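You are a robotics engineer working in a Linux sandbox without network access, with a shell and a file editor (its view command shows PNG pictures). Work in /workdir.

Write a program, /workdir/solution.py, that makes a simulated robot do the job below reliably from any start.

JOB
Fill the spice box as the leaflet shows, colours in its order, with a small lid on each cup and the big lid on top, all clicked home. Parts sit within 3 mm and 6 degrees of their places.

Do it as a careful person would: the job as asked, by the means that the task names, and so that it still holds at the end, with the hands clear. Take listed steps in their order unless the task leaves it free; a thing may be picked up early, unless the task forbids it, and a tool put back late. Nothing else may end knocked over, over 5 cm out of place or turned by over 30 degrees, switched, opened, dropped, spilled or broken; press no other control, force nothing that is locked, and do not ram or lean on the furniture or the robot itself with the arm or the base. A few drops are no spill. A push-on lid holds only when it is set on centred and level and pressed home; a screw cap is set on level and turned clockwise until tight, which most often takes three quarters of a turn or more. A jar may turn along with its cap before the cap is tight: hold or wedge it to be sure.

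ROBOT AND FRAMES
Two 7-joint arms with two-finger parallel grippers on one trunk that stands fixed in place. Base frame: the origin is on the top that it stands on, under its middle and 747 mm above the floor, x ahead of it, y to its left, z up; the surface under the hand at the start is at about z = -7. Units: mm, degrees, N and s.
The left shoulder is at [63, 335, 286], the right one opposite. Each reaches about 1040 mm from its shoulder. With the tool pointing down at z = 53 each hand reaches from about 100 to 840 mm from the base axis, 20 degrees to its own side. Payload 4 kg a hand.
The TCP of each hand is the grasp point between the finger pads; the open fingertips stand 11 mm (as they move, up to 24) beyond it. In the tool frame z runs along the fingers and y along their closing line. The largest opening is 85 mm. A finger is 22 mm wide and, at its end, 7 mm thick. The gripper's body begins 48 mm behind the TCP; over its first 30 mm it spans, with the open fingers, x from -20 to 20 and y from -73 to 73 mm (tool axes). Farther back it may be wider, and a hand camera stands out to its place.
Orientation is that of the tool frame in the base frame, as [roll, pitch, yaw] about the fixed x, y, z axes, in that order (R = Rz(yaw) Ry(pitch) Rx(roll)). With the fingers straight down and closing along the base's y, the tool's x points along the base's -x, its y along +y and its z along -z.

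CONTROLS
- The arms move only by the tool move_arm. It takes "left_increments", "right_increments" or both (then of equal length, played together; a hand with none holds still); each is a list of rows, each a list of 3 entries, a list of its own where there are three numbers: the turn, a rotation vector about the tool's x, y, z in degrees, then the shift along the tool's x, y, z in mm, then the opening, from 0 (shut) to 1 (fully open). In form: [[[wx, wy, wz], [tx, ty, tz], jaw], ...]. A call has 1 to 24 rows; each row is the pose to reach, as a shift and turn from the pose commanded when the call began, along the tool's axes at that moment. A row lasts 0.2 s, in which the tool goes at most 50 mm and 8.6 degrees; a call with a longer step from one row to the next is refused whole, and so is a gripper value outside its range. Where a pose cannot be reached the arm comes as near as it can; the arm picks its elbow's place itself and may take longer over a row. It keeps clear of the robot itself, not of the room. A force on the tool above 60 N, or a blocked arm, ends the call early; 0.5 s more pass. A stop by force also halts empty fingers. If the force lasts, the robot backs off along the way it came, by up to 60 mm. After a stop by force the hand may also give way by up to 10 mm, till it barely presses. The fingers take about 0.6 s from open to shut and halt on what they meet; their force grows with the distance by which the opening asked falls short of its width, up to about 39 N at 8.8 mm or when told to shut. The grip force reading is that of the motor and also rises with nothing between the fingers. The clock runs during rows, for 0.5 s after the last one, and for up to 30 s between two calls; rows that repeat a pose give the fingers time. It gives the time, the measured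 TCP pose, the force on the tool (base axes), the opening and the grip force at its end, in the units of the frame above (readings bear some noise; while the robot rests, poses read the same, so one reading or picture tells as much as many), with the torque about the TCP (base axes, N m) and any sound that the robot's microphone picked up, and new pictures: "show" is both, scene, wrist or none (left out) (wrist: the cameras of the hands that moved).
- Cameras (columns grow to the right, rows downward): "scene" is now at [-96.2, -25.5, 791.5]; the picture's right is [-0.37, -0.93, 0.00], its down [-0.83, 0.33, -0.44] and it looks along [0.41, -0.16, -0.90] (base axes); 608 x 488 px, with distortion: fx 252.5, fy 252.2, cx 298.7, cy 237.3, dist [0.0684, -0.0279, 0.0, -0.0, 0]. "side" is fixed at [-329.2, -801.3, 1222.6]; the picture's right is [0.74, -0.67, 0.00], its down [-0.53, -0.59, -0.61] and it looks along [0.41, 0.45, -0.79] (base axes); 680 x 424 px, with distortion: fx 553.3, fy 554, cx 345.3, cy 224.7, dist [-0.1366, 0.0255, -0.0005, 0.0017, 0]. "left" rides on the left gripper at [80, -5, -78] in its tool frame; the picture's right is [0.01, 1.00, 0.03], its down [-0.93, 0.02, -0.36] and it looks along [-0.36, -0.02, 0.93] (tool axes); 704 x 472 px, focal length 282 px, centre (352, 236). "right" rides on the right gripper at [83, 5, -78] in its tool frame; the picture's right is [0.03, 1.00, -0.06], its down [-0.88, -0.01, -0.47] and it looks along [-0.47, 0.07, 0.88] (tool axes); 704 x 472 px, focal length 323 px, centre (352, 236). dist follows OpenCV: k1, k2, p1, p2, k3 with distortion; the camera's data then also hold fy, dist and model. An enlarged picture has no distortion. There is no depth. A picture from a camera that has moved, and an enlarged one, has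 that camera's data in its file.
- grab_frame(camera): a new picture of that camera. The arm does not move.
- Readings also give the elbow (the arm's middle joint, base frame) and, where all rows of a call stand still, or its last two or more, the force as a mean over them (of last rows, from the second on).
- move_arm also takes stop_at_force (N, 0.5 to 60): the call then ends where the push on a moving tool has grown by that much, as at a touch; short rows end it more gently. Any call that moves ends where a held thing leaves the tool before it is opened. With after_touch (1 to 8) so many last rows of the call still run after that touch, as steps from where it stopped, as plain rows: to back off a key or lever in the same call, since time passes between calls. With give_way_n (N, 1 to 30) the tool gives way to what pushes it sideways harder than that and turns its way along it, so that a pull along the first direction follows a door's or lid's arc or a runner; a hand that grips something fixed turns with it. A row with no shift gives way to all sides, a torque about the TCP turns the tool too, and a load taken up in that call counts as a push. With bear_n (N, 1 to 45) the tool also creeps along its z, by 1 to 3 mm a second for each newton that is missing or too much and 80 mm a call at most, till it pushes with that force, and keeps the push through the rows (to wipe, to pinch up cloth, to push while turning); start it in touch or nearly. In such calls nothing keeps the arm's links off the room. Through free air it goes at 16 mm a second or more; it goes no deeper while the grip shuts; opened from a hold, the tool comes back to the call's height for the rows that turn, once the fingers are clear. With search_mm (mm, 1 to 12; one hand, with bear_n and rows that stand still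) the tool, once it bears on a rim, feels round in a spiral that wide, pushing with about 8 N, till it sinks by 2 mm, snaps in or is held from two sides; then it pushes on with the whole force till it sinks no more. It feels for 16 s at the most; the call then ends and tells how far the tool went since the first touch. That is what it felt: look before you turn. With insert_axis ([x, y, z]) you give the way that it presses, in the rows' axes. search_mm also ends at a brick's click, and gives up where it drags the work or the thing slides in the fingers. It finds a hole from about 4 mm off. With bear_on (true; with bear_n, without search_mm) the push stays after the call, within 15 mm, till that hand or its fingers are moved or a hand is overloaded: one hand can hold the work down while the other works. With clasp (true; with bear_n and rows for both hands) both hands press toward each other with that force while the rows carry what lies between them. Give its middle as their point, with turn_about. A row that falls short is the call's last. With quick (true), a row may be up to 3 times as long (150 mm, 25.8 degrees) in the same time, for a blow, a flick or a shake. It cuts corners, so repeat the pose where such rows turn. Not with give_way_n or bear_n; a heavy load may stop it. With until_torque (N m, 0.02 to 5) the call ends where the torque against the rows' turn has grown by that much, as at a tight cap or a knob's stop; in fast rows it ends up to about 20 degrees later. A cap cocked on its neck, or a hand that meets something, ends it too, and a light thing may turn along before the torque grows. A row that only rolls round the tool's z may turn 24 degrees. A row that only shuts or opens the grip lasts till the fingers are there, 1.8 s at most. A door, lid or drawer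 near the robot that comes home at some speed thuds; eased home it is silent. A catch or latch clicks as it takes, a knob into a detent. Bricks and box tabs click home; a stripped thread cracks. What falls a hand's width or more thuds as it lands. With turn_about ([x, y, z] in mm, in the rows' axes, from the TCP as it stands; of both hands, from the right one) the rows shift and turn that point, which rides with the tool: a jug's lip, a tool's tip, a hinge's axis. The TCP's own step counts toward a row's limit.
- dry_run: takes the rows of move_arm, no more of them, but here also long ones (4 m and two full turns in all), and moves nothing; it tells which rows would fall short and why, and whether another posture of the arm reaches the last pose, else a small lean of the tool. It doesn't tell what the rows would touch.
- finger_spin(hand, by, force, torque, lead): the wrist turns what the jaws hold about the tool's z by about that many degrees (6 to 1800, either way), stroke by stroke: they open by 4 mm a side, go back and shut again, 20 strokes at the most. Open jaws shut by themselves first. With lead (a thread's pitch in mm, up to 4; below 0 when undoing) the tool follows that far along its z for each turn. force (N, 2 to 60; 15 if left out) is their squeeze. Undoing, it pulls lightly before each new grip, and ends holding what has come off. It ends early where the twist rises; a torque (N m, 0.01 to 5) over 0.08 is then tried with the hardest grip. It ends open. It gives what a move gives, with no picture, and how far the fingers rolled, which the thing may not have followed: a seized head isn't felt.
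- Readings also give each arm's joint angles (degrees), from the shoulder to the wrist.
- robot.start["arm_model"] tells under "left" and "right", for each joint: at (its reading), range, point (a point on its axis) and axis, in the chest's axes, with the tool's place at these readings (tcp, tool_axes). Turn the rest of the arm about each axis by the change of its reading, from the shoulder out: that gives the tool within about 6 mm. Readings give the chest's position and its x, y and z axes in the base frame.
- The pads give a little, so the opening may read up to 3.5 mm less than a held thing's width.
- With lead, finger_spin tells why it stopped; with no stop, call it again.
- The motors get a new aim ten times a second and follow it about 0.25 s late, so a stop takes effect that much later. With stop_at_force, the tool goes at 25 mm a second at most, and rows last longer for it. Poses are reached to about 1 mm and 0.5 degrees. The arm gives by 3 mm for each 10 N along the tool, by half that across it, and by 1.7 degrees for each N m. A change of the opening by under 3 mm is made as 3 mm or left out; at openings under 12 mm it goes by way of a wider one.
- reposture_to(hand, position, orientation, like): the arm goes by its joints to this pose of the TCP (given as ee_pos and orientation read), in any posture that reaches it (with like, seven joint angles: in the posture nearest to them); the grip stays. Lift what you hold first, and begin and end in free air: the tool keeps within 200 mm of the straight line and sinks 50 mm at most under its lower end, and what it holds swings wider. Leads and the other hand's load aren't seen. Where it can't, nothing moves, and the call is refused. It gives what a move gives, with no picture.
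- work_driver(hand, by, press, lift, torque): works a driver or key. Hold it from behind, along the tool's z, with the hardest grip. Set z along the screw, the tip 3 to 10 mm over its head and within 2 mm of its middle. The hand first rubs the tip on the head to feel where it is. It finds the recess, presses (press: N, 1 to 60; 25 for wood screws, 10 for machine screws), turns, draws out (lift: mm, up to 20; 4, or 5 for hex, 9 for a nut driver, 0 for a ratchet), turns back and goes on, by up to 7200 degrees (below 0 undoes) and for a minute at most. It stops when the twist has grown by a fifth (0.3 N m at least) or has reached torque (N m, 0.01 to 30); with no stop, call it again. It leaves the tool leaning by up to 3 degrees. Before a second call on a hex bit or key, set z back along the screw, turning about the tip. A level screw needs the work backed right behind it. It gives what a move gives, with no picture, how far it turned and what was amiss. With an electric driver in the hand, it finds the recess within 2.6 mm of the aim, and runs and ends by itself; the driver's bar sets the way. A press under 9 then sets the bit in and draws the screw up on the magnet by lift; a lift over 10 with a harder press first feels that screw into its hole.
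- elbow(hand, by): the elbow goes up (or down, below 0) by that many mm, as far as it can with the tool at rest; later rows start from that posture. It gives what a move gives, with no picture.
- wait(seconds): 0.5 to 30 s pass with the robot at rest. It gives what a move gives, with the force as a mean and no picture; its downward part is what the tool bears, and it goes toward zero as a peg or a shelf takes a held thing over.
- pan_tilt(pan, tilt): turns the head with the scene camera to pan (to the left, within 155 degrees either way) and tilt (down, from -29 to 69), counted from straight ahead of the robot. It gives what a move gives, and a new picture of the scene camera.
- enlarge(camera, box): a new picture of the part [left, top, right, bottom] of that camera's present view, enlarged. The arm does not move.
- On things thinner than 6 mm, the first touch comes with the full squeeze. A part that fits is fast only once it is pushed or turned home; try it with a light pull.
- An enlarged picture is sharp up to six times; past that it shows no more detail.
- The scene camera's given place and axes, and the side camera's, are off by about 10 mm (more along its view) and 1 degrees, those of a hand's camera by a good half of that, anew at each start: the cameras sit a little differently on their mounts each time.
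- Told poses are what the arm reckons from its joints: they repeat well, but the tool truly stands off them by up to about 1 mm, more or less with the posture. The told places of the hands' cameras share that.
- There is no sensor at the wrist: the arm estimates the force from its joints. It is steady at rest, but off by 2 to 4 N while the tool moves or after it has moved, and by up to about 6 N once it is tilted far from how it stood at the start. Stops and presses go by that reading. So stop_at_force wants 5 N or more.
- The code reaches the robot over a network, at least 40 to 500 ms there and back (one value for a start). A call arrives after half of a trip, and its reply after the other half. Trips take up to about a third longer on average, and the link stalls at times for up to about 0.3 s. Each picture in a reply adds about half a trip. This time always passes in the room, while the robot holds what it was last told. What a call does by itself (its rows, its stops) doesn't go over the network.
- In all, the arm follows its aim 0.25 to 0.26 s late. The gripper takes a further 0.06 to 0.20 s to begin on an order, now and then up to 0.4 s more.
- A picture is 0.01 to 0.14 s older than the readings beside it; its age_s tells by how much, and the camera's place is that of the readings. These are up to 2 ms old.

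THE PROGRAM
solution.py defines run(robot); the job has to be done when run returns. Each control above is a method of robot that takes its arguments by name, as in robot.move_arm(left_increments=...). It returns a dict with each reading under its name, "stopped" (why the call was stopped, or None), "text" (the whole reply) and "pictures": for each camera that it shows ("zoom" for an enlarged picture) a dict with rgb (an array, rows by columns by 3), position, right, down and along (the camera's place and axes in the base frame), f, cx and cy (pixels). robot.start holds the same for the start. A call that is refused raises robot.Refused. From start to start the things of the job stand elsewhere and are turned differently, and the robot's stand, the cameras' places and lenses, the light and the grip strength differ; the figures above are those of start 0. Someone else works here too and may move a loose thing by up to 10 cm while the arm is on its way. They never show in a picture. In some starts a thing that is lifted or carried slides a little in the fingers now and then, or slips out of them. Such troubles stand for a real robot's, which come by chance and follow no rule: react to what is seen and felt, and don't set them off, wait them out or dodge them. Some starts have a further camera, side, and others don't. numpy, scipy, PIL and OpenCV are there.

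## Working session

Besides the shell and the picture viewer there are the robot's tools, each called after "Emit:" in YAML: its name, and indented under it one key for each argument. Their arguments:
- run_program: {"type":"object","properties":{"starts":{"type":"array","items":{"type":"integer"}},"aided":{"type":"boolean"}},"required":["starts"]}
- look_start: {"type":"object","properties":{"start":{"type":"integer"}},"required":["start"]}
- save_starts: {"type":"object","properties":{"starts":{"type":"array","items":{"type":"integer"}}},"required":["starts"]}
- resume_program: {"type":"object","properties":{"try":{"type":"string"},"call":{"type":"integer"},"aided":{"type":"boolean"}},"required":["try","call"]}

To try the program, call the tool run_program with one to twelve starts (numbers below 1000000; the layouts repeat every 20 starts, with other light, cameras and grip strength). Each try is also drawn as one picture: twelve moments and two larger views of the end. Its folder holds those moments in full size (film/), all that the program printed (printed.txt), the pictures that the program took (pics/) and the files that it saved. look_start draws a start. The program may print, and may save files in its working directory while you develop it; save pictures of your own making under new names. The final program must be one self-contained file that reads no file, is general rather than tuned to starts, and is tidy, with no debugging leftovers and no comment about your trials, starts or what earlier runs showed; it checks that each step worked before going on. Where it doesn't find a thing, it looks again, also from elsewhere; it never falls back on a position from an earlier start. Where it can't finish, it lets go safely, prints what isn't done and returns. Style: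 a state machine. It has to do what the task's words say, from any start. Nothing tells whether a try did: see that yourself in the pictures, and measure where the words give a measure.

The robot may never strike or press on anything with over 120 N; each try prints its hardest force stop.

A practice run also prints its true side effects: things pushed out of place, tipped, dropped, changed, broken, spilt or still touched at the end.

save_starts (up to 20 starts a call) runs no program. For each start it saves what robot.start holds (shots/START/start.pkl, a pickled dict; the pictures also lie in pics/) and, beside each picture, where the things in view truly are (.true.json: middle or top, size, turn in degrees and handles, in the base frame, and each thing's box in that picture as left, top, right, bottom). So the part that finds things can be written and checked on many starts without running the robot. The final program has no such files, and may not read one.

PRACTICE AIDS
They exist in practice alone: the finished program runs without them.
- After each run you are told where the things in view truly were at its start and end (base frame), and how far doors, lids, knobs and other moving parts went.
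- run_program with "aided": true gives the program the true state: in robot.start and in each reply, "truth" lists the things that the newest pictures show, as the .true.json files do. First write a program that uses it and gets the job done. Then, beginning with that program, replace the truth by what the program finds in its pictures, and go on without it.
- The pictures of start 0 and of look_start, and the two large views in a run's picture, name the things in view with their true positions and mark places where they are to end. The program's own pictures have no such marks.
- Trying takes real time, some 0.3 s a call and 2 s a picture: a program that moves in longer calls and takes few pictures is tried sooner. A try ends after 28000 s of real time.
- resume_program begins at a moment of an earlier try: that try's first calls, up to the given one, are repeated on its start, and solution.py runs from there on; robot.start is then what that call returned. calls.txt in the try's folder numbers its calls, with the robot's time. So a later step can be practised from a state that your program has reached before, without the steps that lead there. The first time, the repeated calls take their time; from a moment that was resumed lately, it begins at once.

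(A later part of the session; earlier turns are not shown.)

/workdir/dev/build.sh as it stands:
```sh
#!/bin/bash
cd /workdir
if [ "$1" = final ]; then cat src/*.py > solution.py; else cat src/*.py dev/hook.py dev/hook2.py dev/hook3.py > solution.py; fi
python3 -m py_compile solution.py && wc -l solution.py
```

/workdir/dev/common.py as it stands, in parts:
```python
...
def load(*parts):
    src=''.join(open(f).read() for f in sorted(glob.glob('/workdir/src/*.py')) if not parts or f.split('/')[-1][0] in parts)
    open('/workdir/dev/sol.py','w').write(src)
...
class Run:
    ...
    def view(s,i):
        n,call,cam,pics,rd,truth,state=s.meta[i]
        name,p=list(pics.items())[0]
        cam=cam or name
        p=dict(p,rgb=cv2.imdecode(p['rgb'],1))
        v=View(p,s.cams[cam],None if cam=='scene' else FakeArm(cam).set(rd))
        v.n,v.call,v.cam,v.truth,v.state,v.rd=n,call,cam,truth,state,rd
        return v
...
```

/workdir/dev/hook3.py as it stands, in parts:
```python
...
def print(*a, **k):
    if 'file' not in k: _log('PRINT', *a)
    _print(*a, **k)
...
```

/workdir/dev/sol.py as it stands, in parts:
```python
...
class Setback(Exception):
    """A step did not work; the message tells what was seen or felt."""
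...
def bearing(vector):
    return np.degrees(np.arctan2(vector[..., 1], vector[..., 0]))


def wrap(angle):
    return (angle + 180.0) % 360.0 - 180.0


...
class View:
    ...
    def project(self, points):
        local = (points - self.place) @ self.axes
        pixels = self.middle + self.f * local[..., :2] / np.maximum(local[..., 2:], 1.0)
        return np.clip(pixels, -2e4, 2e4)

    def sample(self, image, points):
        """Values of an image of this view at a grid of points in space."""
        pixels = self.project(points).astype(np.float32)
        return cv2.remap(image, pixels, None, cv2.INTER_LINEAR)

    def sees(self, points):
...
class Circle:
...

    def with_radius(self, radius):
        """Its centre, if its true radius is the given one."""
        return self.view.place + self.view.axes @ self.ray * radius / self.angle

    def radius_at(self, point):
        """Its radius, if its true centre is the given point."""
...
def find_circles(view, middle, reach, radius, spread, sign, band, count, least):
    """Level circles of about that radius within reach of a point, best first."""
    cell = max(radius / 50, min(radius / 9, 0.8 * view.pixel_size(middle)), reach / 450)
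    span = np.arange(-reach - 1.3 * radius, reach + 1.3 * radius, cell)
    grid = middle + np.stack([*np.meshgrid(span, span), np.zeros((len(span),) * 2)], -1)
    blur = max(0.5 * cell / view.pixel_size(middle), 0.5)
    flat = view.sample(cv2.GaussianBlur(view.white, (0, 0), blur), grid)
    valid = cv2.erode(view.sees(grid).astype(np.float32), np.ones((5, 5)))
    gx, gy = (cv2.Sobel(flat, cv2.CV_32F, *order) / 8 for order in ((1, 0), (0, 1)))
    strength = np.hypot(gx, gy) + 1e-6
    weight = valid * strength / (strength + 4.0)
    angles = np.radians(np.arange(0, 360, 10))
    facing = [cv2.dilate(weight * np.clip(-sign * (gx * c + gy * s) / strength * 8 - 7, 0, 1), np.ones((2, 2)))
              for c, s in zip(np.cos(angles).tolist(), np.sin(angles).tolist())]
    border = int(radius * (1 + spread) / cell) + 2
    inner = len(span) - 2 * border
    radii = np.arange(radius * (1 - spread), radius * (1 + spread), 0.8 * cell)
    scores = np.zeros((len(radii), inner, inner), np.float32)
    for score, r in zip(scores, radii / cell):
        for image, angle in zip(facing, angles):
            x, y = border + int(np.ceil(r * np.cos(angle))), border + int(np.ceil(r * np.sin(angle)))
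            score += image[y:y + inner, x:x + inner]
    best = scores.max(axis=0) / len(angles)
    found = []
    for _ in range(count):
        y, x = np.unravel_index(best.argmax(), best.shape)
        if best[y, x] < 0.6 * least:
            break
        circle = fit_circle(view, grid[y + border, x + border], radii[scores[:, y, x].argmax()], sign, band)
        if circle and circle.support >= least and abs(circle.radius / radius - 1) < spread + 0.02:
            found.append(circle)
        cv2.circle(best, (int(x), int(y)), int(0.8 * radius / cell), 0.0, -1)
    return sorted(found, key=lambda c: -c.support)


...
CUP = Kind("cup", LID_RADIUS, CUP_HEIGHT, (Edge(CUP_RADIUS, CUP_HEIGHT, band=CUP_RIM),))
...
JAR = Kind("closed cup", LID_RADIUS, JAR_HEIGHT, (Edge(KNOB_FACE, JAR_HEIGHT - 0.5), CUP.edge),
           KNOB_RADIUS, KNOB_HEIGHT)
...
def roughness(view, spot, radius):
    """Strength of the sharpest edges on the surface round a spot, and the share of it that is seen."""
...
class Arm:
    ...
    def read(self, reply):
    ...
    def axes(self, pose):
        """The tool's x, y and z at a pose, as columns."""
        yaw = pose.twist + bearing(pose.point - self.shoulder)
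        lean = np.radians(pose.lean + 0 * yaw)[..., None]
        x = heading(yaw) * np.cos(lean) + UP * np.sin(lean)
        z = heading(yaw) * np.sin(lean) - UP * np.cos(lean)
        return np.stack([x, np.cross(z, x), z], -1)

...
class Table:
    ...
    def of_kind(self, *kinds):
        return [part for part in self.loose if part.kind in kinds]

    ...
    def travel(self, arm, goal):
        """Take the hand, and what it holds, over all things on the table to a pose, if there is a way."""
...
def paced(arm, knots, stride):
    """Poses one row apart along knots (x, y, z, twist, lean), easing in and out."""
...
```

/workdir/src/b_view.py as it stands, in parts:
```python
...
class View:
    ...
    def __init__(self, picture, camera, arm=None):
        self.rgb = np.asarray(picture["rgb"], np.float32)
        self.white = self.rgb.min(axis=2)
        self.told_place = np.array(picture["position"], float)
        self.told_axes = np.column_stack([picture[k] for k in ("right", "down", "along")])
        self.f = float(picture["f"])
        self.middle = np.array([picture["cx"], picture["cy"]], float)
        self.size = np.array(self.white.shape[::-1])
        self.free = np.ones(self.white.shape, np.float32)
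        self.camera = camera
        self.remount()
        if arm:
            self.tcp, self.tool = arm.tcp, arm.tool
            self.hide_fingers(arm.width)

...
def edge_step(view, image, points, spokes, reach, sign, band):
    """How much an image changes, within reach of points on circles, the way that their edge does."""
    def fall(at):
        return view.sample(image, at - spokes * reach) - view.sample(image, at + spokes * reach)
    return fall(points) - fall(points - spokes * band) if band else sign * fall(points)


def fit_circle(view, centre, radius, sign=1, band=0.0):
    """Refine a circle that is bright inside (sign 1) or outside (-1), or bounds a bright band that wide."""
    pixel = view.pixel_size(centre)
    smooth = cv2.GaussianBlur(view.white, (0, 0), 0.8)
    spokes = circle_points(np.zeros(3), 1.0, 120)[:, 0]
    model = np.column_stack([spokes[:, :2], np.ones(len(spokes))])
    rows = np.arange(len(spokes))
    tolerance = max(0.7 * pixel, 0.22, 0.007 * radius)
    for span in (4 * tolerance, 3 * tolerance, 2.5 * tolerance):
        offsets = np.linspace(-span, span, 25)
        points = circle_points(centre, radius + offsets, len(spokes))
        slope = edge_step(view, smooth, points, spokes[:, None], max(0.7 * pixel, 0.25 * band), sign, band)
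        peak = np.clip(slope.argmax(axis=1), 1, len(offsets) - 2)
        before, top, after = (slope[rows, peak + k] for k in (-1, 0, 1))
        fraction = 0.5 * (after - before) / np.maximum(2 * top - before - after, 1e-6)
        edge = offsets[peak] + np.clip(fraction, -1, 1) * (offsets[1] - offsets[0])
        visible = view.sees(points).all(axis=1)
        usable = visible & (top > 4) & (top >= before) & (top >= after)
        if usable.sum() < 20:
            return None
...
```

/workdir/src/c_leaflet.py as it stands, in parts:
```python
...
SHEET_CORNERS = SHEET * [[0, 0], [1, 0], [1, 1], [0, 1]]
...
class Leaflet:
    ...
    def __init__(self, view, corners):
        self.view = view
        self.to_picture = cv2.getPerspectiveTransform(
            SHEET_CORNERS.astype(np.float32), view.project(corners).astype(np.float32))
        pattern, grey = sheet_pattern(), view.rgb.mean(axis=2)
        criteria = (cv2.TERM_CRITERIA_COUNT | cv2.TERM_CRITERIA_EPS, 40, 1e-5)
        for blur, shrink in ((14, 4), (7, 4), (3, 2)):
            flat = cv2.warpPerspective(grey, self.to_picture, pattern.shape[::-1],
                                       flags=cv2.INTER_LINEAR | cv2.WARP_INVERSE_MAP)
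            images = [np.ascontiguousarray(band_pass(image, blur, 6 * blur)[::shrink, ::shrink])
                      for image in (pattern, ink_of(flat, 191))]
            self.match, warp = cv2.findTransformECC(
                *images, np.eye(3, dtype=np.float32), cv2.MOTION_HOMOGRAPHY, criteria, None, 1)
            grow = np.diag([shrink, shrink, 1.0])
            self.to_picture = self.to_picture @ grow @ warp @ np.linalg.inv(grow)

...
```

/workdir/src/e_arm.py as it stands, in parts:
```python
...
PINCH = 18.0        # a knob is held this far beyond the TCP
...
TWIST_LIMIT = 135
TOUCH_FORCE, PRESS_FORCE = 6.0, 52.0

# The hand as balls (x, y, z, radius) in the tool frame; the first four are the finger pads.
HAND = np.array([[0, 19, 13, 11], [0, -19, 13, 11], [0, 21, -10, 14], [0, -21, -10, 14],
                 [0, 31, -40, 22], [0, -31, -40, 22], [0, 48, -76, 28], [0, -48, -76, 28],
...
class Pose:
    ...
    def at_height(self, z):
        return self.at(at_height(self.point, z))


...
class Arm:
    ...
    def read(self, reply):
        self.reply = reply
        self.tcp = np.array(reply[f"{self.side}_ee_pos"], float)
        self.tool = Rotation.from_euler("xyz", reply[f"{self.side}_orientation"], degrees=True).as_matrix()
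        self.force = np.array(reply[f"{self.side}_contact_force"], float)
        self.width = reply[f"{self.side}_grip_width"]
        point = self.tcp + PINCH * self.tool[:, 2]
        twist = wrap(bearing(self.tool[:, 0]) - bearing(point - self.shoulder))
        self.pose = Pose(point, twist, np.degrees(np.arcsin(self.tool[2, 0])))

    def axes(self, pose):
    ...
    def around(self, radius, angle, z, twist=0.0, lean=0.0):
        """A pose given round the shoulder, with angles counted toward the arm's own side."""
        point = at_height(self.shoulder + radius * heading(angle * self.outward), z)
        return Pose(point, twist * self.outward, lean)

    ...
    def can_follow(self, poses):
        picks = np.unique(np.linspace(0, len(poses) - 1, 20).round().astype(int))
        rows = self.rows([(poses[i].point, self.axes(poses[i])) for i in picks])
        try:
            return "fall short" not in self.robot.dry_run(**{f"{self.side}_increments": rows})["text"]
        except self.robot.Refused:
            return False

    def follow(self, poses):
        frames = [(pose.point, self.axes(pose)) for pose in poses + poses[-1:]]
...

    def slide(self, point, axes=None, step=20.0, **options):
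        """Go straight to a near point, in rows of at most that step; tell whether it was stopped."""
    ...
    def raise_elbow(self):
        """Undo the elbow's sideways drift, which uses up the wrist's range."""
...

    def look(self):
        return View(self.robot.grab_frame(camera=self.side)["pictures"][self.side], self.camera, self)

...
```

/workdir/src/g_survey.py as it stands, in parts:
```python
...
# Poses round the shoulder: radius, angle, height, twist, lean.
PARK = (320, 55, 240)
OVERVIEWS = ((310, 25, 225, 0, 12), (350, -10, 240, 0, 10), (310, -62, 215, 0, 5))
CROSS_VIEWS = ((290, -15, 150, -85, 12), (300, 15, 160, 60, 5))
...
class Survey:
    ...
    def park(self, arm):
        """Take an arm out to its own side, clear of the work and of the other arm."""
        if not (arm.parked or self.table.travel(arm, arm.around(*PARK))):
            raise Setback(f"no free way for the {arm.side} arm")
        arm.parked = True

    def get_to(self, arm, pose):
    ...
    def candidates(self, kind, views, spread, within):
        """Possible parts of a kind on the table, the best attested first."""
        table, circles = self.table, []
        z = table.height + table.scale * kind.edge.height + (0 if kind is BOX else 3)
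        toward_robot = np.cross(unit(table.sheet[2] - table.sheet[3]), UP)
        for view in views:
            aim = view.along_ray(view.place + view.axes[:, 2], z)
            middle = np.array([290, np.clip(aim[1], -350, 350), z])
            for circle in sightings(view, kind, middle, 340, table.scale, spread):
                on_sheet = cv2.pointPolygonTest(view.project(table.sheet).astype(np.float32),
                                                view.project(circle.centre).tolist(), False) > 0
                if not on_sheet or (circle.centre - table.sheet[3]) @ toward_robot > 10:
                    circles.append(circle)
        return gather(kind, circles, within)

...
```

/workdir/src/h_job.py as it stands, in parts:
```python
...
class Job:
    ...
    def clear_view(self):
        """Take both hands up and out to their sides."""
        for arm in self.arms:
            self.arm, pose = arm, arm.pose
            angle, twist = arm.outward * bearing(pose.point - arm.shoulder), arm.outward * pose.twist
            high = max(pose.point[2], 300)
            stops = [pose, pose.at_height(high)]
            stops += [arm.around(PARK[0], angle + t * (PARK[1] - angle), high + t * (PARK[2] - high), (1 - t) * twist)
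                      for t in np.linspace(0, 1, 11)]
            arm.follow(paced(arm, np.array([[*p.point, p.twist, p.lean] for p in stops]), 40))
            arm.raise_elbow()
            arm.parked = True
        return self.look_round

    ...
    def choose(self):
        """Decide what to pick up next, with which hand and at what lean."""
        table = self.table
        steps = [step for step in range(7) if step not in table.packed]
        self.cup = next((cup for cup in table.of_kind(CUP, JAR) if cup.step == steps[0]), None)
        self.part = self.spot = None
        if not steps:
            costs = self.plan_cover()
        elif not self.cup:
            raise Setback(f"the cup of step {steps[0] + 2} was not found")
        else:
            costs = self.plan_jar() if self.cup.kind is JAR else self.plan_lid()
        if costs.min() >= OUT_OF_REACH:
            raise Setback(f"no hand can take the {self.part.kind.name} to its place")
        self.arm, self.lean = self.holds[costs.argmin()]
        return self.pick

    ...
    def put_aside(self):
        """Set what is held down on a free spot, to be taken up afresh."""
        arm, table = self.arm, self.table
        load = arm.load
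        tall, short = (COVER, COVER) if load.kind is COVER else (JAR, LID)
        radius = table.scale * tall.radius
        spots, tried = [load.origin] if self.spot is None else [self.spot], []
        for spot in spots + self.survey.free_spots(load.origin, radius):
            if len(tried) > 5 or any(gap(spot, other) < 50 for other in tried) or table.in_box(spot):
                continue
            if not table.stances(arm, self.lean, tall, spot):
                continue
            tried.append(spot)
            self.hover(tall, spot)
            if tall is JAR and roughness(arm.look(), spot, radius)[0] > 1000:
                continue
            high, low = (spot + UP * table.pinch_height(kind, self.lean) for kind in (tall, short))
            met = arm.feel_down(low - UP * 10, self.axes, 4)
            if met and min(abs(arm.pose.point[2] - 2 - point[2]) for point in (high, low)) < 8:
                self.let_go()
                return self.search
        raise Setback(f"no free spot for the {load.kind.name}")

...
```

```bash
cd /workdir && python3 -c "
import pickle,numpy as np
for s in range(40):
    d=pickle.load(open(f'shots/{s}/start.pkl','rb'))
    r=lambda v:[int(round(x)) for x in v]
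    print(s,r(d['left_ee_pos']),r(d['left_orientation'])[2],r(d['left_joint angles']),'|',r(d['right_ee_pos']),r(d['right_orientation'])[2],r(d['right_joint angles'])) if s<20 or s==38 else 0
print(d['arm_model']['left']['range'])
"
```

```text
0 [543, -13, 313] -180 [33, 42, -6, 44, 4, 94, 142] | [400, -582, 348] -180 [-21, 15, 21, 82, -6, 84, -138]
1 [450, 93, 260] -180 [13, 25, -27, 86, 12, 71, 138] | [316, -719, 287] -180 [-56, 22, 1, 82, 0, 76, -123]
2 [418, 193, 339] -180 [-30, 26, -76, 88, 25, 86, 133] | [494, -227, 309] -180 [-23, 30, -61, 81, 27, 84, 143]
3 [435, 148, 322] -180 [-1, 19, -37, 85, 11, 80, 143] | [469, -276, 266] 180 [-39, 39, -81, 93, 39, 81, 134]
4 [468, 277, 263] 180 [-38, 34, -73, 94, 34, 77, 140] | [432, -158, 323] -180 [-6, 19, -42, 86, 12, 80, 143]
5 [495, 224, 304] -180 [-16, 26, -47, 82, 19, 80, 149] | [429, -168, 265] 180 [-11, 22, -48, 95, 17, 70, 139]
6 [543, 6, 301] -180 [27, 41, -16, 50, 10, 90, 140] | [376, -502, 314] -180 [2, 8, 36, 98, -5, 76, -145]
7 [376, -20, 351] 180 [46, 22, -3, 71, 1, 87, 131] | [378, -509, 318] 180 [-7, 8, 27, 96, -4, 76, -146]
8 [543, 11, 314] 180 [28, 40, -13, 49, 8, 92, 142] | [529, -406, 267] 180 [28, 35, 65, 84, -32, 81, -142]
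9 [436, 146, 272] 180 [-2, 22, -40, 92, 14, 72, 140] | [425, -176, 349] 180 [-17, 19, -56, 84, 16, 85, 142]
10 [364, 93, 336] 180 [23, 11, -18, 89, 4, 80, 139] | [485, -245, 292] 180 [-29, 32, -66, 86, 29, 81, 142]
11 [542, 35, 333] -180 [25, 38, -16, 49, 10, 94, 143] | [475, -518, 319] -180 [1, 22, 39, 80, -14, 82, -143]
12 [447, 108, 266] -180 [9, 24, -31, 88, 13, 72, 138] | [435, -327, 289] 180 [-52, 41, -94, 97, 41, 87, 135]
13 [432, 158, 311] -180 [1, 17, -32, 88, 9, 77, 146] | [481, -252, 276] -180 [-32, 34, -69, 89, 32, 79, 140]
14 [403, 221, 293] 180 [-38, 26, -80, 98, 26, 78, 133] | [491, -234, 283] 180 [-26, 33, -64, 86, 30, 80, 140]
15 [427, 170, 313] 180 [-10, 18, -46, 90, 14, 78, 143] | [462, -287, 291] -180 [-42, 39, -86, 91, 39, 86, 135]
16 [424, 178, 324] 180 [-8, 16, -40, 89, 10, 79, 147] | [465, -283, 267] 180 [-41, 41, -84, 94, 41, 83, 133]
17 [538, -72, 285] 180 [40, 48, 1, 37, -1, 95, 140] | [450, -638, 322] -180 [-24, 26, 24, 71, -10, 85, -133]
18 [376, 2, 246] -180 [30, 25, -24, 88, 11, 69, 124] | [412, -355, 336] 180 [112, -33, 80, 96, 33, 90, 146]
19 [425, 175, 338] -180 [-19, 21, -60, 86, 18, 84, 138] | [434, -150, 273] -180 [-4, 21, -41, 92, 14, 72, 140]
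38 [458, 44, 266] 180 [30, 27, -10, 79, 4, 74, 141] | [373, -269, 339] 180 [119, -31, 73, 101, 29, 89, 131]
[[-175.0, 175.0], [-126.0, 126.0], [-175.0, 175.0], [2.0, 145.0], [-175.0, 175.0], [-117.0, 117.0], [-175.0, 175.0]]
```

```bash
cd /workdir && cat > dev/joints.py <<'E'
import re,sys,numpy as np
for r in sys.argv[1:]:
    t=open(r+'/log.txt').read()
    for h in 'lr':
        J=np.array([eval(m) for m in re.findall(r'\. \w+ '+h+r' .* J (\[[^]]*\])',t)])
        if len(J): print(r[-12:],h,J.min(0),J.max(0),'dry',t.count('DRY'),'elbo',t.count('. elbo '+h))
E
python3 dev/joints.py runs/011_start{9,10,17} runs/010_start{1,3,4,7,8}; grep -h DRY runs/011_*/log.txt runs/010_*/log.txt | cut -c1-260 | head; ls runs; ls runs/011_start11 2>/dev/null; nproc; free -g
```

```text
s/011_start9 l [ -55   -3  -53   44  -11   27 -108] [ 66  67  29 138  35  75 104] dry 0 elbo 2
s/011_start9 r [ -59   -3  -68   60  -15   15 -108] [ 59  58  51 133  36  73 102] dry 0 elbo 2
/011_start10 l [-46  -4 -43  73 -14  17 -99] [ 66  53  35 143  30  71 107] dry 0 elbo 3
/011_start10 r [ -78   -3  -74   63  -12   16 -110] [ 62  56  31 143  38  72 105] dry 0 elbo 2
/011_start17 l [-27 -12 -34  46 -16   8 -91] [ 75  67  51 135  27  78 111] dry 0 elbo 1
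/011_start17 r [ -68  -10  -71   65  -36   12 -103] [ 61  54  66 142  33  71  95] dry 0 elbo 3
s/010_start1 l [ -56   -9  -48   59  -10    9 -104] [ 73  59  41 138  38  74 103] dry 0 elbo 2
s/010_start1 r [ -58   -3  -59   48  -25   17 -110] [ 69  62  39 139  35  77 101] dry 0 elbo 2
s/010_start3 l [ -51   -4  -54   49  -13   18 -108] [ 64  65  43 142  35  73 107] dry 0 elbo 3
s/010_start3 r [-175  -56 -165   65  -48   20  -83] [ 66  54  47 141  44  79 130] dry 0 elbo 9
s/010_start4 l [-176  -60 -171   61  -43   24  -84] [-50   8 -30 136   9  83 127] dry 0 elbo 22
s/010_start4 r [-50  -3 -56  75 -12  16 -93] [ 54  48  16 133  26  75 105] dry 0 elbo 2
s/010_start7 l [-58 -11 -38  36 -19  14 -93] [ 71  69  53 141  25  78 113] dry 0 elbo 1
s/010_start7 r [ -64   -5  -57   55  -43    7 -105] [ 87  58  67 143  46  70 112] dry 0 elbo 5
s/010_start8 l [ -53   -4  -44   62  -11   22 -103] [ 59  59  32 136  34  71 104] dry 0 elbo 3
s/010_start8 r [-43  -7 -26  62 -15  16 -98] [ 77  56  73 135  22  71 109] dry 0 elbo 0
002_start0
003_start0
004_start0
006_start0
006_start4
006_start7
007_start0
008_start0
009_start0
010_start1
010_start2
010_start3
010_start4
010_start5
010_start6
010_start7
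010_start8
011_start10
011_start11
011_start12
011_start13
011_start14
011_start15
011_start16
011_start17
011_start18
011_start19
011_start9
log.txt
pics
printed.txt
solution.py
2
               total        used        free      shared  buff/cache   available
Mem:               3           0           3           0           0           3
Swap:              0           0           0
```

```bash
cd /workdir && for r in runs/011_start{9,10,17}; do echo == $r; grep -E "review|sag|real" $r/log.txt | sed 's/^\[[0-9]*\] *//' | awk '/review/{last=$0;next} /real/{print last; print; next} {printf "%s/%s(%s) ", $2,$4,substr($5,1,1)}'; grep locate $r/log.txt | sed -E 's/.*locate ([a-z ]+) was.*r ([0-9.]+) sup ([0-9.\/]+) con ([0-9.]+).*/\1 \2 \3 \4/' | sort | awk '{k=$1; a[k]=a[k]" "$(NF-1)"c"$NF} END{for(k in a) print k, a[k]}'; done
```

```text
== runs/011_start9
1.25/0.45(s) -1.25/0.48(c) -0.75/0.50(s) -0.75/0.55(c) -1.25/0.22(s) -1.25/0.48(c) -2.00/0.39(s) -2.50/0.48(c) -0.75/0.37(s) 0.00/0.49(c) 0.25/0.39(s) -2.00/0.47(c) 0.50/0.44(s) -3.00/0.42(c) 0.25/0.68(b) review True [331.3   15.19  64.87] turn -4.1 off {0: 0.1, 1: 0.6, 2: 0.9, 3: 0.3, 4: 0.8, 5: 0.3, 6: 0.7}
real 1189.2968289852142 cpu 98.776179506
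small  0.73/1.00c0.50 0.51/1.00c0.60 0.71/1.00c0.57 0.73/1.00c0.55 0.65/1.00c0.61 0.67/1.00c0.60 0.75/1.00c0.60
box  0.93/1.00c0.56 0.88/1.00c0.56 1.00/1.00c0.56 0.88/1.00c0.56 1.00/1.00c0.57 0.87/0.94c0.55 0.53/0.65c0.41 0.62/0.72c0.50 0.94/1.00c0.52 0.81/0.88c0.49 0.62/0.89c0.63 0.79/1.00c0.54 0.59/0.68c0.62 0.65/0.74c0.58 0.60/0.70c0.67
cup  0.60/0.72c0.48 1.00/1.00c0.61 0.32/0.72c0.32 0.62/0.71c0.19 0.61/0.72c0.41 1.00/1.00c0.50 0.61/0.78c0.56 0.62/0.72c0.38 1.00/1.00c0.31 1.00/1.00c0.50 1.00/1.00c0.48 1.00/1.00c0.37 1.00/1.00c0.51 0.59/0.71c0.32
big  0.84/0.85c0.52
== runs/011_start10
1.50/0.45(s) -1.00/0.42(c) 0.00/0.43(s) -1.25/0.46(c) 0.00/0.50(s) -0.25/0.52(c) -0.25/0.31(s) 0.50/0.60(c) -0.25/0.45(s) 0.75/0.61(c) 0.75/0.52(s) 0.25/0.60(c) -1.25/0.51(s) -1.00/0.59(c) 0.00/0.76(b) review True [330.41 -14.29  65.  ] turn 3.5 off {0: 1.3, 1: 0.5, 2: 0.3, 3: 1.4, 4: 0.7, 5: 0.8, 6: 1.2}
real 1309.0849220752716 cpu 96.315850452
small  0.83/1.00c0.48 0.79/1.00c0.47 0.73/1.00c0.55 0.73/1.00c0.57 0.78/1.00c0.54 0.66/1.00c0.59 0.68/1.00c0.60
box  0.47/0.59c0.41 0.59/0.74c0.62 0.56/0.60c0.55 0.94/0.94c0.57 0.96/0.98c0.57 0.96/1.00c0.56 0.97/0.97c0.57 0.57/0.65c0.59 0.97/1.00c0.56 0.98/1.00c0.56 0.57/0.70c0.52 0.94/1.00c0.56 0.82/0.92c0.61 0.79/0.88c0.54 0.62/0.72c0.67
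cup  0.57/0.69c0.25 0.97/0.97c0.33 0.54/0.75c0.48 0.62/0.72c0.43 1.00/1.00c0.45 1.00/1.00c0.44 1.00/1.00c0.42 0.60/0.73c0.29 0.64/0.72c0.45 0.94/0.94c0.61 0.58/0.71c0.57 1.00/1.00c0.50 1.00/1.00c0.59 0.63/0.73c0.52
big  0.78/0.83c0.57
== runs/011_start17
-0.50/0.40(s) -2.50/0.49(c) -0.50/0.42(s) -1.75/0.52(c) 0.50/0.46(s) 0.75/0.47(c) -3.00/0.28(s) -2.50/0.44(c) 0.25/0.33(s) 0.25/0.60(c) -1.25/0.44(s) -0.75/0.55(c) -1.00/0.35(s) 0.50/0.55(c) -0.75/0.67(b) review True [ 285.88 -170.04   56.57] turn -6.0 off {0: 0.8, 1: 0.9, 2: 1.7, 3: 0.6, 4: 0.9, 5: 0.8, 6: 0.2}
real 1326.8257145881653 cpu 93.094217231
small  0.82/1.00c0.49 0.90/1.00c0.58 0.86/1.00c0.56 0.80/1.00c0.58 0.74/1.00c0.61 0.75/1.00c0.57 0.74/1.00c0.50
box  0.64/0.75c0.50 0.81/1.00c0.51 1.00/1.00c0.50 1.00/1.00c0.49 0.53/0.63c0.65 0.64/0.74c0.61 0.83/1.00c0.51 0.63/0.72c0.56 0.81/1.00c0.52 0.54/0.63c0.68 0.83/1.00c0.52 0.83/0.83c0.57 1.00/1.00c0.48 0.58/0.72c0.37 0.65/0.75c0.62
cup  0.58/0.69c0.27 0.62/0.71c0.34 1.00/1.00c0.37 1.00/1.00c0.38 0.58/0.70c0.25 0.63/0.72c0.26 0.99/0.99c0.32 0.99/0.99c0.41 1.00/1.00c0.42 1.00/1.00c0.38 0.61/0.73c0.39 0.47/0.71c0.37 0.95/0.95c0.56 0.62/0.72c0.52
big  0.82/0.83c0.59
```

```bash
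cd /workdir && for s in 11 12 13 14 15 16 19; do echo $s $(wc -l < runs/011_start$s/log.txt) $(tail -n1 runs/011_start$s/log.txt | cut -c1-120) ; tail -n 2 runs/011_start$s/printed.txt | cut -c1-200; done; head -5 runs/010_start4/log.txt | cut -c1-150; head -8 runs/010_start3/log.txt | cut -c1-150; df -h . | tail -1; du -sh runs
```

```text
11 31 [72] . move r 9 100.9 [244.3, -592.1, 258.2] F [-0.1, -0.5, -1.0] w 85.1 J [-69, 5, -15, 110, 1, 64, -1]
12 35 [76] . elbo r 0 102.0 [244.5, -593.1, 258.1] F [-1.0, -0.3, 0.3] w 85.1 J [-175, -17, -101, 109, -18, 68, 25] righ
13 34 [75] . elbo r 0 103.2 [244.6, -592.6, 257.3] F [-0.1, 1.1, 0.4] w 85.2 J [-175, -17, -101, 109, -18, 68, 25] right
14 35 [76] . move r 9 106.9 [243.1, -592.9, 258.5] F [0.2, 1.9, 1.7] w 85.2 J [-54, 5, 1, 110, 0, 64, 0]
15 34 [75] . elbo r 0 111.8 [242.7, -592.0, 258.3] F [1.0, 2.9, -1.5] w 85.1 J [-175, -16, -101, 109, -17, 68, 24] right
16 34 [75] . elbo r 0 114.6 [244.3, -593.1, 257.5] F [0.7, 0.9, -0.4] w 85.2 J [-175, -18, -100, 109, -19, 68, 26] right
19 33 [74] . move r 9 118.4 [243.8, -592.0, 257.8] F [-0.2, 1.5, 1.2] w 85.3 J [-17, 5, 41, 111, -4, 64, 5]
[0] STATE clear_view
[1]       . move l 19 4.4 [359.6, 441.1, 291.7] F [1.0, 0.9, -1.2] w 85.1 J [-75, 8, -61, 104, 8, 71, 86] 
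[2]       . move l 19 8.8 [243.4, 592.0, 257.4] F [1.1, 0.2, -1.5] w 85.1 J [-83, 7, -30, 109, 3, 64, -3] 
[3]       . move r 18 12.9 [370.9, -404.4, 292.4] F [-0.6, 0.8, 1.8] w 85.1 J [-30, 4, -18, 105, 1, 70, 79] 
[4]       . move r 18 17.1 [243.6, -592.0, 258.5] F [1.7, 1.3, 1.5] w 85.1 J [-47, 4, 8, 111, 0, 63, 1] 
[0] STATE clear_view
[1]       . move l 18 4.3 [372.1, 400.3, 291.2] F [0.3, 0.4, 0.3] w 85.2 J [-25, 3, -13, 106, 0, 70, 80] 
[2]       . move l 18 8.8 [243.7, 592.4, 259.7] F [-0.5, 1.0, -0.8] w 85.2 J [-42, 4, 13, 110, 0, 64, 1] 
[3]       . move r 19 13.3 [359.6, -441.3, 291.6] F [2.0, 0.2, 0.6] w 85.2 J [-82, 12, -72, 104, 12, 71, 81] 
[4]       . move r 19 17.9 [244.2, -592.4, 257.9] F [-0.4, 0.7, 0.8] w 85.2 J [-88, 7, -37, 109, 5, 64, -5] 
[4] STATE look_round
[12]       . move l 8 26.9 [337.3, 459.1, 243.2] F [1.1, 1.8, -0.7] w 85.2 J [-27, -4, -2, 124, 0, 47, 0] 
[15]       . move l 8 30.1 [401.6, 269.9, 256.7] F [-0.2, 1.5, 1.2] w 85.2 J [-8, 2, -19, 114, 1, 52, -1] 
/dev/vda        252G  2.7G   79G   4% /
1.1G	runs
```

```bash
cd /workdir && dmesg 2>/dev/null | grep -i -E "oom|killed" | tail -3; grep -E "\. \w+ r" runs/011_start12/log.txt | sed -E 's/ F \[[^]]*\] w [0-9.]+//; s/  +/ /g' | cut -c1-230; grep -E "\. \w+ l" runs/010_start4/log.txt | head -8 | sed -E 's/ F \[[^]]*\] w [0-9.]+//; s/  +/ /g' | cut -c1-200; cat dev/t6.py; python3 -c "
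import pickle
d=pickle.load(open('shots/0/start.pkl','rb'))
m=d['arm_model']['right']
for k in m: print(k,m[k])"
```

```text
[3] . move r 18 13.2 [347.8, -469.4, 289.2] J [-90, 17, -80, 105, 18, 73, 73] 
[4] . move r 18 17.4 [244.4, -592.9, 257.6] J [-95, 8, -45, 109, 6, 64, -7] 
[43] . move r 8 60.9 [337.3, -458.8, 242.6] J [-88, -5, -57, 123, -7, 48, 10] 
[46] . move r 8 63.5 [400.8, -269.9, 258.2] J [-55, 9, -72, 114, 12, 53, -12] 
[49] . move r 11 66.8 [205.5, -57.9, 232.4] J [-49, -13, -95, 118, -18, 57, 24] 
[50] . elbo r 0 67.9 [205.6, -58.0, 232.6] J [-51, -10, -100, 118, -14, 55, 20] right hand out of reach, approached as far as the arm can: row 1
[53] . move r 6 70.0 [285.5, -10.5, 227.7] J [-70, -17, -107, 116, -28, 46, 32] 
[54] . elbo r 0 72.2 [285.2, -9.8, 227.5] J [-102, -8, -149, 116, -9, 41, 13] right hand out of reach, approached as far as the arm can: row 1
[57] . move r 17 76.4 [276.4, -22.9, 173.4] J [-91, -25, -128, 110, -24, 55, -71] 
[58] . elbo r 0 78.0 [276.3, -23.1, 173.0] J [-108, -20, -152, 110, -11, 51, -84] right hand out of reach, approached as far as the arm can: row 1
[61] . move r 22 83.3 [252.5, -50.8, 152.6] J [-98, -26, -150, 108, -2, 58, 48] 
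[64] . move r 11 86.3 [275.8, -22.2, 173.1] J [-106, -20, -151, 111, -12, 51, 116] 
[67] . move r 11 89.4 [341.6, -259.6, 167.7] J [-141, -15, -130, 125, -28, 53, 129] 
[70] . move r 13 92.8 [342.9, -335.0, 173.1] J [-118, -12, -101, 131, -24, 40, 43] 
[71] . move r 13 96.0 [350.1, -405.7, 177.8] J [-129, -37, -85, 123, -40, 61, -10] 
[72] . elbo r 0 98.3 [350.1, -405.6, 177.8] J [-147, -13, -124, 124, -10, 45, -46] right hand out of reach, approached as far as the arm can: row 1
[75] . move r 9 101.1 [244.4, -593.4, 258.2] J [-175, -17, -101, 109, -18, 68, 25] 
[76] . elbo r 0 102.0 [244.5, -593.1, 258.1] J [-175, -17, -101, 109, -18, 68, 25] right hand out of reach, approached as far as the arm can: row 1
[1] . move l 19 4.4 [359.6, 441.1, 291.7] J [-75, 8, -61, 104, 8, 71, 86] 
[2] . move l 19 8.8 [243.4, 592.0, 257.4] J [-83, 7, -30, 109, 3, 64, -3] 
[12] . move l 8 23.5 [338.2, 459.7, 242.6] J [-69, -3, -41, 123, -4, 47, 5] 
[15] . move l 8 25.9 [402.0, 269.7, 257.8] J [-50, 7, -65, 113, 9, 53, -9] 
[18] . move l 11 28.8 [204.0, 58.6, 233.3] J [-50, -11, -99, 118, -14, 55, 20] 
[21] . move l 9 31.4 [431.4, 73.4, 226.6] J [-100, -27, -111, 106, -38, 53, 38] 
[22] . elbo l 0 33.1 [431.0, 73.3, 226.6] J [-116, -18, -137, 106, -21, 46, 24] left hand out of reach, approached as far as the arm can: row 1
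[25] . move l 17 37.3 [419.0, 81.0, 173.1] J [-108, -38, -117, 98, -37, 66, -62] 
from common import *
R=Run(sys.argv[1]); t0=time.time(); views=R.calibrated(True); sv=R.survey; T=R.truth(); t=R.table
print(time.time()-t0,sv.take_stock(views),time.time()-t0,t.scale*175,t.height,[a.camera.mount for a in t.arms])
E=[min((p.mark[:2]-x['centre'][:2] for x in T),key=np.linalg.norm) for p in t.loose+[t.box]]
print([(p.kind.name[:3],p.step,len(p.sightings)) for p in t.loose],np.mean(E,0),np.abs(E).max(0))
t0=time.time(); S=sv.free_spots(t.box.mark,26); print(len(S),time.time()-t0)
ims=[]
for v in views[:2]:
    im=draw(v,[])
    for p in S: cv2.circle(im,tuple(v.project(p).astype(int).tolist()),3,(0,255,0),-1)
    ims.append(im)
mont(ims,2,704)
at [-21.33, 15.39, 21.06, 81.53, -5.51, 84.06, -137.73]
range [[-175.0, 175.0], [-126.0, 126.0], [-175.0, 175.0], [2.0, 145.0], [-175.0, 175.0], [-117.0, 117.0], [-175.0, 175.0]]
point [[60.0, -330.0, -128.3], [58.0, -335.0, 0.0], [107.7, -361.3, 202.9], [164.0, -376.8, 405.1], [321.6, -511.5, 383.0], [399.7, -582.3, 372.1], [399.9, -582.2, 204.7]]
axis [[0.0, 0.0, 1.0], [0.3638, 0.9315, 0.0], [-0.2472, 0.0965, -0.9641], [0.6622, 0.7432, -0.0954], [-0.7361, 0.669, 0.103], [0.6726, 0.74, 0.0001], [-0.0005, 0.0003, 1.0]]
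slides [False, False, False, False, False, False, False]
tcp [400.0, -582.2, 62.6]
tool_axes [[-1.0, -0.0001, -0.0005], [-0.0001, 1.0, -0.0003], [0.0005, -0.0003, -1.0]]
```

```bash
cd /workdir/dev && python3 -m cProfile -s cumtime mem.py ../runs/011_start9 2>&1 | grep -E "sol.py|built-in|method|ncalls" | head -24 | cut -c1-140
```

```text
   ncalls  tottime  percall  cumtime  percall filename:lineno(function)
    518/1    0.007    0.000   47.152   47.152 {built-in method builtins.exec}
        8    0.005    0.001   38.249    4.781 sol.py:957(candidates)
      160    0.002    0.000   37.922    0.237 sol.py:437(sightings)
      160    0.329    0.002   37.156    0.232 sol.py:414(find_edges)
      160   18.017    0.113   36.828    0.230 sol.py:210(find_circles)
        1    0.000    0.000   22.409   22.409 sol.py:1085(take_stock)
        1    0.000    0.000   21.914   21.914 sol.py:994(calibrate)
     5038    1.274    0.000   14.179    0.003 sol.py:178(fit_circle)
    48346    0.083    0.000   12.506    0.000 sol.py:125(sample)
    49007    9.997    0.000   10.533    0.000 sol.py:120(project)
     2854    0.010    0.000    6.295    0.002 sol.py:410(fit_edge)
      112    0.006    0.000    5.575    0.050 sol.py:972(trace)
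    12366    0.056    0.000    4.984    0.000 sol.py:130(sees)
     2352    0.004    0.000    4.374    0.002 sol.py:975(<genexpr>)
    12185    0.109    0.000    3.909    0.000 sol.py:171(edge_step)
    15989    0.684    0.000    3.800    0.000 sol.py:173(fall)
       32    0.001    0.000    2.925    0.091 sol.py:1019(settle)
1609/1605    0.010    0.000    1.957    0.001 sol.py:418(looks_like)
    20915    0.875    0.000    1.347    0.000 sol.py:142(circle_points)
    79137    0.044    0.000    1.083    0.000 {method 'clip' of 'numpy.ndarray' objects}
    79297    0.992    0.000    1.040    0.000 _methods.py:98(_clip)
        1    0.177    0.177    0.855    0.855 sol.py:297(spot_sheet)
      160    0.004    0.000    0.833    0.005 sol.py:282(band_pass)
```

```bash
cd /workdir && python3 - <<'E'
p='src/b_view.py'; s=open(p).read()
s=s.replace('''        local = (points - self.place) @ self.axes
        pixels = self.middle + self.f * local[..., :2] / np.maximum(local[..., 2:], 1.0)
        return np.clip(pixels, -2e4, 2e4)
''','''        local = self.axes.T @ points.reshape(-1, 3).T - (self.place @ self.axes)[:, None]
        pixels = np.clip(self.middle[:, None] + self.f / np.maximum(local[2], 1.0) * local[:2], -2e4, 2e4)
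        return np.stack(pixels.astype(np.float32), -1).reshape(*points.shape[:-1], 2)
''')
s=s.replace('''        pixels = self.project(points).astype(np.float32)
        return cv2.remap(image, pixels, None, cv2.INTER_LINEAR)
''','''        return cv2.remap(image, self.project(points), None, cv2.INTER_LINEAR)
''')
s=s.replace('''    gx, gy = (cv2.Sobel(flat, cv2.CV_32F, *order) / 8 for order in ((1, 0), (0, 1)))
    strength = np.hypot(gx, gy) + 1e-6
    weight = valid * strength / (strength + 4.0)
    angles = np.radians(np.arange(0, 360, 10))
    facing = [cv2.dilate(weight * np.clip(-sign * (gx * c + gy * s) / strength * 8 - 7, 0, 1), np.ones((2, 2)))
              for c, s in zip(np.cos(angles).tolist(), np.sin(angles).tolist())]
''','''    strength, fall = cv2.cartToPolar(*(cv2.Sobel(flat, -1, *order, scale=-sign / 8) for order in ((1, 0), (0, 1))))
    weight = (255 * valid * strength / (strength + 4.0)).astype(np.uint8)
    fall, falls = (fall * 40 + 0.5).astype(np.uint8), np.arange(256) / 40
    angles = np.radians(np.arange(0, 360, 10))
    agreements = (255 * np.clip(8 * np.cos(falls - angles[:, None]) - 7, 0, 1)).astype(np.uint8)
    facing = [cv2.dilate(cv2.multiply(weight, cv2.LUT(fall, agreement), scale=1 / 255 / len(angles)), np.ones((2, 2)))
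              for agreement in agreements]
''')
s=s.replace("inner, inner), np.float32)","inner, inner), np.uint8)").replace("best = scores.max(axis=0) / len(angles)","best = scores.max(axis=0)").replace("if best[y, x] < 0.6 * least:","if best[y, x] < 0.6 * 255 * least:").replace("int(0.8 * radius / cell), 0.0, -1)","int(0.8 * radius / cell), 0, -1)")
s=s.replace('''    def with_radius(self, radius):
        """Its centre, if its true radius is the given one."""
        return self.view.place + self.view.axes @ self.ray * radius / self.angle

''','')
open(p,'w').write(s)
E
cd dev; python3 -m cProfile -s cumtime mem.py ../runs/011_start9 2>&1 | grep -E "sol.py|^cal|^stock" | head -12 | cut -c1-140; for r in 011_start9 011_start17 010_start2; do python3 t6.py ../runs/$r | cut -c1-420; done; grep -m1 "] scale" ../runs/011_start9/log.txt | cut -c1-260
```

```text
cal 389 370
stock 390 371
        8    0.004    0.000   18.594    2.324 sol.py:953(candidates)
      160    0.002    0.000   18.280    0.114 sol.py:433(sightings)
      160    0.025    0.000   17.653    0.110 sol.py:410(find_edges)
      160    3.423    0.021   17.628    0.110 sol.py:205(find_circles)
        1    0.000    0.000   12.500   12.500 sol.py:1081(take_stock)
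     5041    1.249    0.000   12.286    0.002 sol.py:173(fit_circle)
        1    0.000    0.000   11.558   11.558 sol.py:990(calibrate)
    48450    0.095    0.000    6.780    0.000 sol.py:125(sample)
     2851    0.011    0.000    5.535    0.002 sol.py:406(fit_edge)
      112    0.006    0.000    4.955    0.044 sol.py:968(trace)
12.51806354522705 True 24.43637990951538 166.80721008888145 -0.24509976363682995 [array([-0.12, -3.16, -0.08, -0.07, -0.73, -0.61]), array([ 3.97, -3.03, -4.58, -0.25,  0.14, -0.  ])]
[('cup', 1, 10), ('cup', 0, 9), ('cup', 4, 9), ('cup', 6, 7), ('cup', 3, 7), ('cup', 2, 6), ('cup', 5, 5), ('sma', None, 12), ('sma', None, 10), ('sma', None, 10), ('sma', None, 9), ('sma', None, 8), ('sma', None, 8), ('sma', None, 7), ('big', None, 7)] [-0.41  0.4 ] [1.04 1.06]
137 1.1429240703582764
12.611923694610596 True 23.722541332244873 169.8378656018673 -9.78179814331083 [array([ 4.16, -5.33, -9.35,  0.2 , -0.19, -0.54]), array([ 2.17,  4.42, -3.91, -0.15, -0.08, -0.49])]
[('cup', 3, 10), ('cup', 5, 8), ('cup', 6, 8), ('cup', 2, 5), ('cup', 4, 5), ('cup', 1, 5), ('cup', 0, 2), ('sma', None, 11), ('sma', None, 10), ('sma', None, 9), ('sma', None, 8), ('sma', None, 7), ('sma', None, 6), ('sma', None, 6), ('big', None, 3)] [ 0.68 -0.17] [1.69 1.41]
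210 1.6989388465881348
12.585923433303833 True 23.541385889053345 175.55626505943633 -8.058323506198306 [array([ 1.8 ,  3.04, -5.34,  0.05,  0.27, -0.33]), array([ 6.07,  3.43,  0.46, -0.12, -0.09, -0.04])]
[('cup', 2, 9), ('cup', 6, 9), ('cup', 3, 7), ('cup', 0, 6), ('cup', 5, 6), ('cup', 1, 5), ('cup', 4, 4), ('sma', None, 12), ('sma', None, 10), ('sma', None, 9), ('sma', None, 9), ('sma', None, 7), ('sma', None, 6), ('sma', None, 5), ('big', None, 6)] [-0.6  -0.54] [1.18 1.86]
82 1.0703823566436768
[73] scale 166.82 table -0.23 places [0, 1, 2, 3, 4, 5, 6] box [331.76  15.32  64.87] mounts [array([-0.1 , -3.14, -0.09, -0.07, -0.74, -0.61]), array([ 3.95, -3.03, -4.59, -0.25,  0.15, -0.  ]), array([ 1.86, -1.32,  8.58, -0.68, -0.74, -0.92])] complete True
```

```bash
cd /workdir && cat > dev/ed.py <<'E'
def ed(p,*pairs):
    p='/workdir/src/'+p; s=open(p).read()
    for a,b in zip(pairs[::2],pairs[1::2]):
        assert s.count(a)==1,(p,s.count(a),a[:70])
        s=s.replace(a,b)
    open(p,'w').write(s)
E
cd dev && python3 - <<'E'
from ed import ed
ed('b_view.py','''        self.white = self.rgb.min(axis=2)
''','''        self.white = self.rgb.min(axis=2)
        self.smooth = cv2.GaussianBlur(self.white, (0, 0), 0.8)
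''','''    smooth = cv2.GaussianBlur(view.white, (0, 0), 0.8)
    spokes''','''    spokes''','edge_step(view, smooth, points, spokes[:, None]','edge_step(view, view.smooth, points, spokes[:, None]')
ed('e_arm.py','''        self.width = reply[f"{self.side}_grip_width"]
        point = self.tcp + PINCH * self.tool[:, 2]
        twist = wrap(bearing(self.tool[:, 0]) - bearing(point - self.shoulder))
''','''        self.width = reply[f"{self.side}_grip_width"]
        self.joints = np.array(reply[f"{self.side}_joint angles"], float)
        point, roll = self.tcp + PINCH * self.tool[:, 2], -self.outward * self.joints[6]
        twist = roll + wrap(bearing(self.tool[:, 0]) - bearing(point - self.shoulder) - roll)
''','''TOUCH_FORCE, PRESS_FORCE = 6.0, 52.0
''','''TOUCH_FORCE, PRESS_FORCE = 6.0, 52.0
PARK = (320, 55, 240)   # radius and angle round the shoulder, height
PARK_JOINTS = [-55, 4, 0, 111, 0, 64, 0]
''','''    def look(self):
''','''    def rest(self):
        """Come to the parking pose with the elbow up and every joint far from its end."""
        pose = self.around(*PARK)
        if abs(self.joints - PARK_JOINTS).max() > 20 or np.linalg.norm(self.pose.point - pose.point) > 10:
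            axes = self.axes(pose)
            self.read(self.robot.reposture_to(
                hand=self.side, position=(pose.point - PINCH * axes[:, 2]).tolist(), like=PARK_JOINTS,
                orientation=Rotation.from_matrix(axes).as_euler("xyz", degrees=True).tolist()))
        self.parked = True

    def look(self):
''')
ed('g_survey.py','PARK = (320, 55, 240)\n','','''        if not (arm.parked or self.table.travel(arm, arm.around(*PARK))):
            raise Setback(f"no free way for the {arm.side} arm")
        arm.parked = True
''','''        if not (arm.parked or self.table.travel(arm, arm.around(*PARK))):
            arm.slide(at_height(arm.pose.point, PARK[2]))
        arm.rest()
''','view.project(table.sheet).astype(np.float32),\n                                                view.project','view.project(table.sheet), view.project')
ed('c_leaflet.py','''cv2.getPerspectiveTransform(
            SHEET_CORNERS.astype(np.float32), view.project(corners).astype(np.float32))''','cv2.getPerspectiveTransform(SHEET_CORNERS.astype(np.float32), view.project(corners))')
ed('h_job.py','''            arm.follow(paced(arm, np.array([[*p.point, p.twist, p.lean] for p in stops]), 40))
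            arm.raise_elbow()
            arm.parked = True
''','''            poses = paced(arm, np.array([[*p.point, p.twist, p.lean] for p in stops]), 40)
            while poses and not arm.can_follow(poses):
                poses = poses[:-5]
            if poses:
                arm.follow(poses)
            arm.rest()
''','''        self.cup = next((cup for cup in table.of_kind(CUP, JAR) if cup.step == steps[0]), None)
''','''        self.cup = next((cup for cup in table.of_kind(CUP, JAR) if cup.step in steps[:1]), None)
''','''            if tall is JAR and roughness(arm.look(), spot, radius)[0] > 1000:
                continue
''','')
E
cd ..; cat > dev/ctx.sh <<'E'
#!/bin/bash
# context before each setback
grep -E -B${2:-8} -A${3:-0} "PRINT [a-z_]+:" $1/log.txt | sed 's/J \[[^]]*\]//; s/stopped in row//; s/(left hand)://; s/(right hand)://; s/  */ /g' | cut -c1-${4:-200}
E
dev/build.sh
```

```text
1564 solution.py
```

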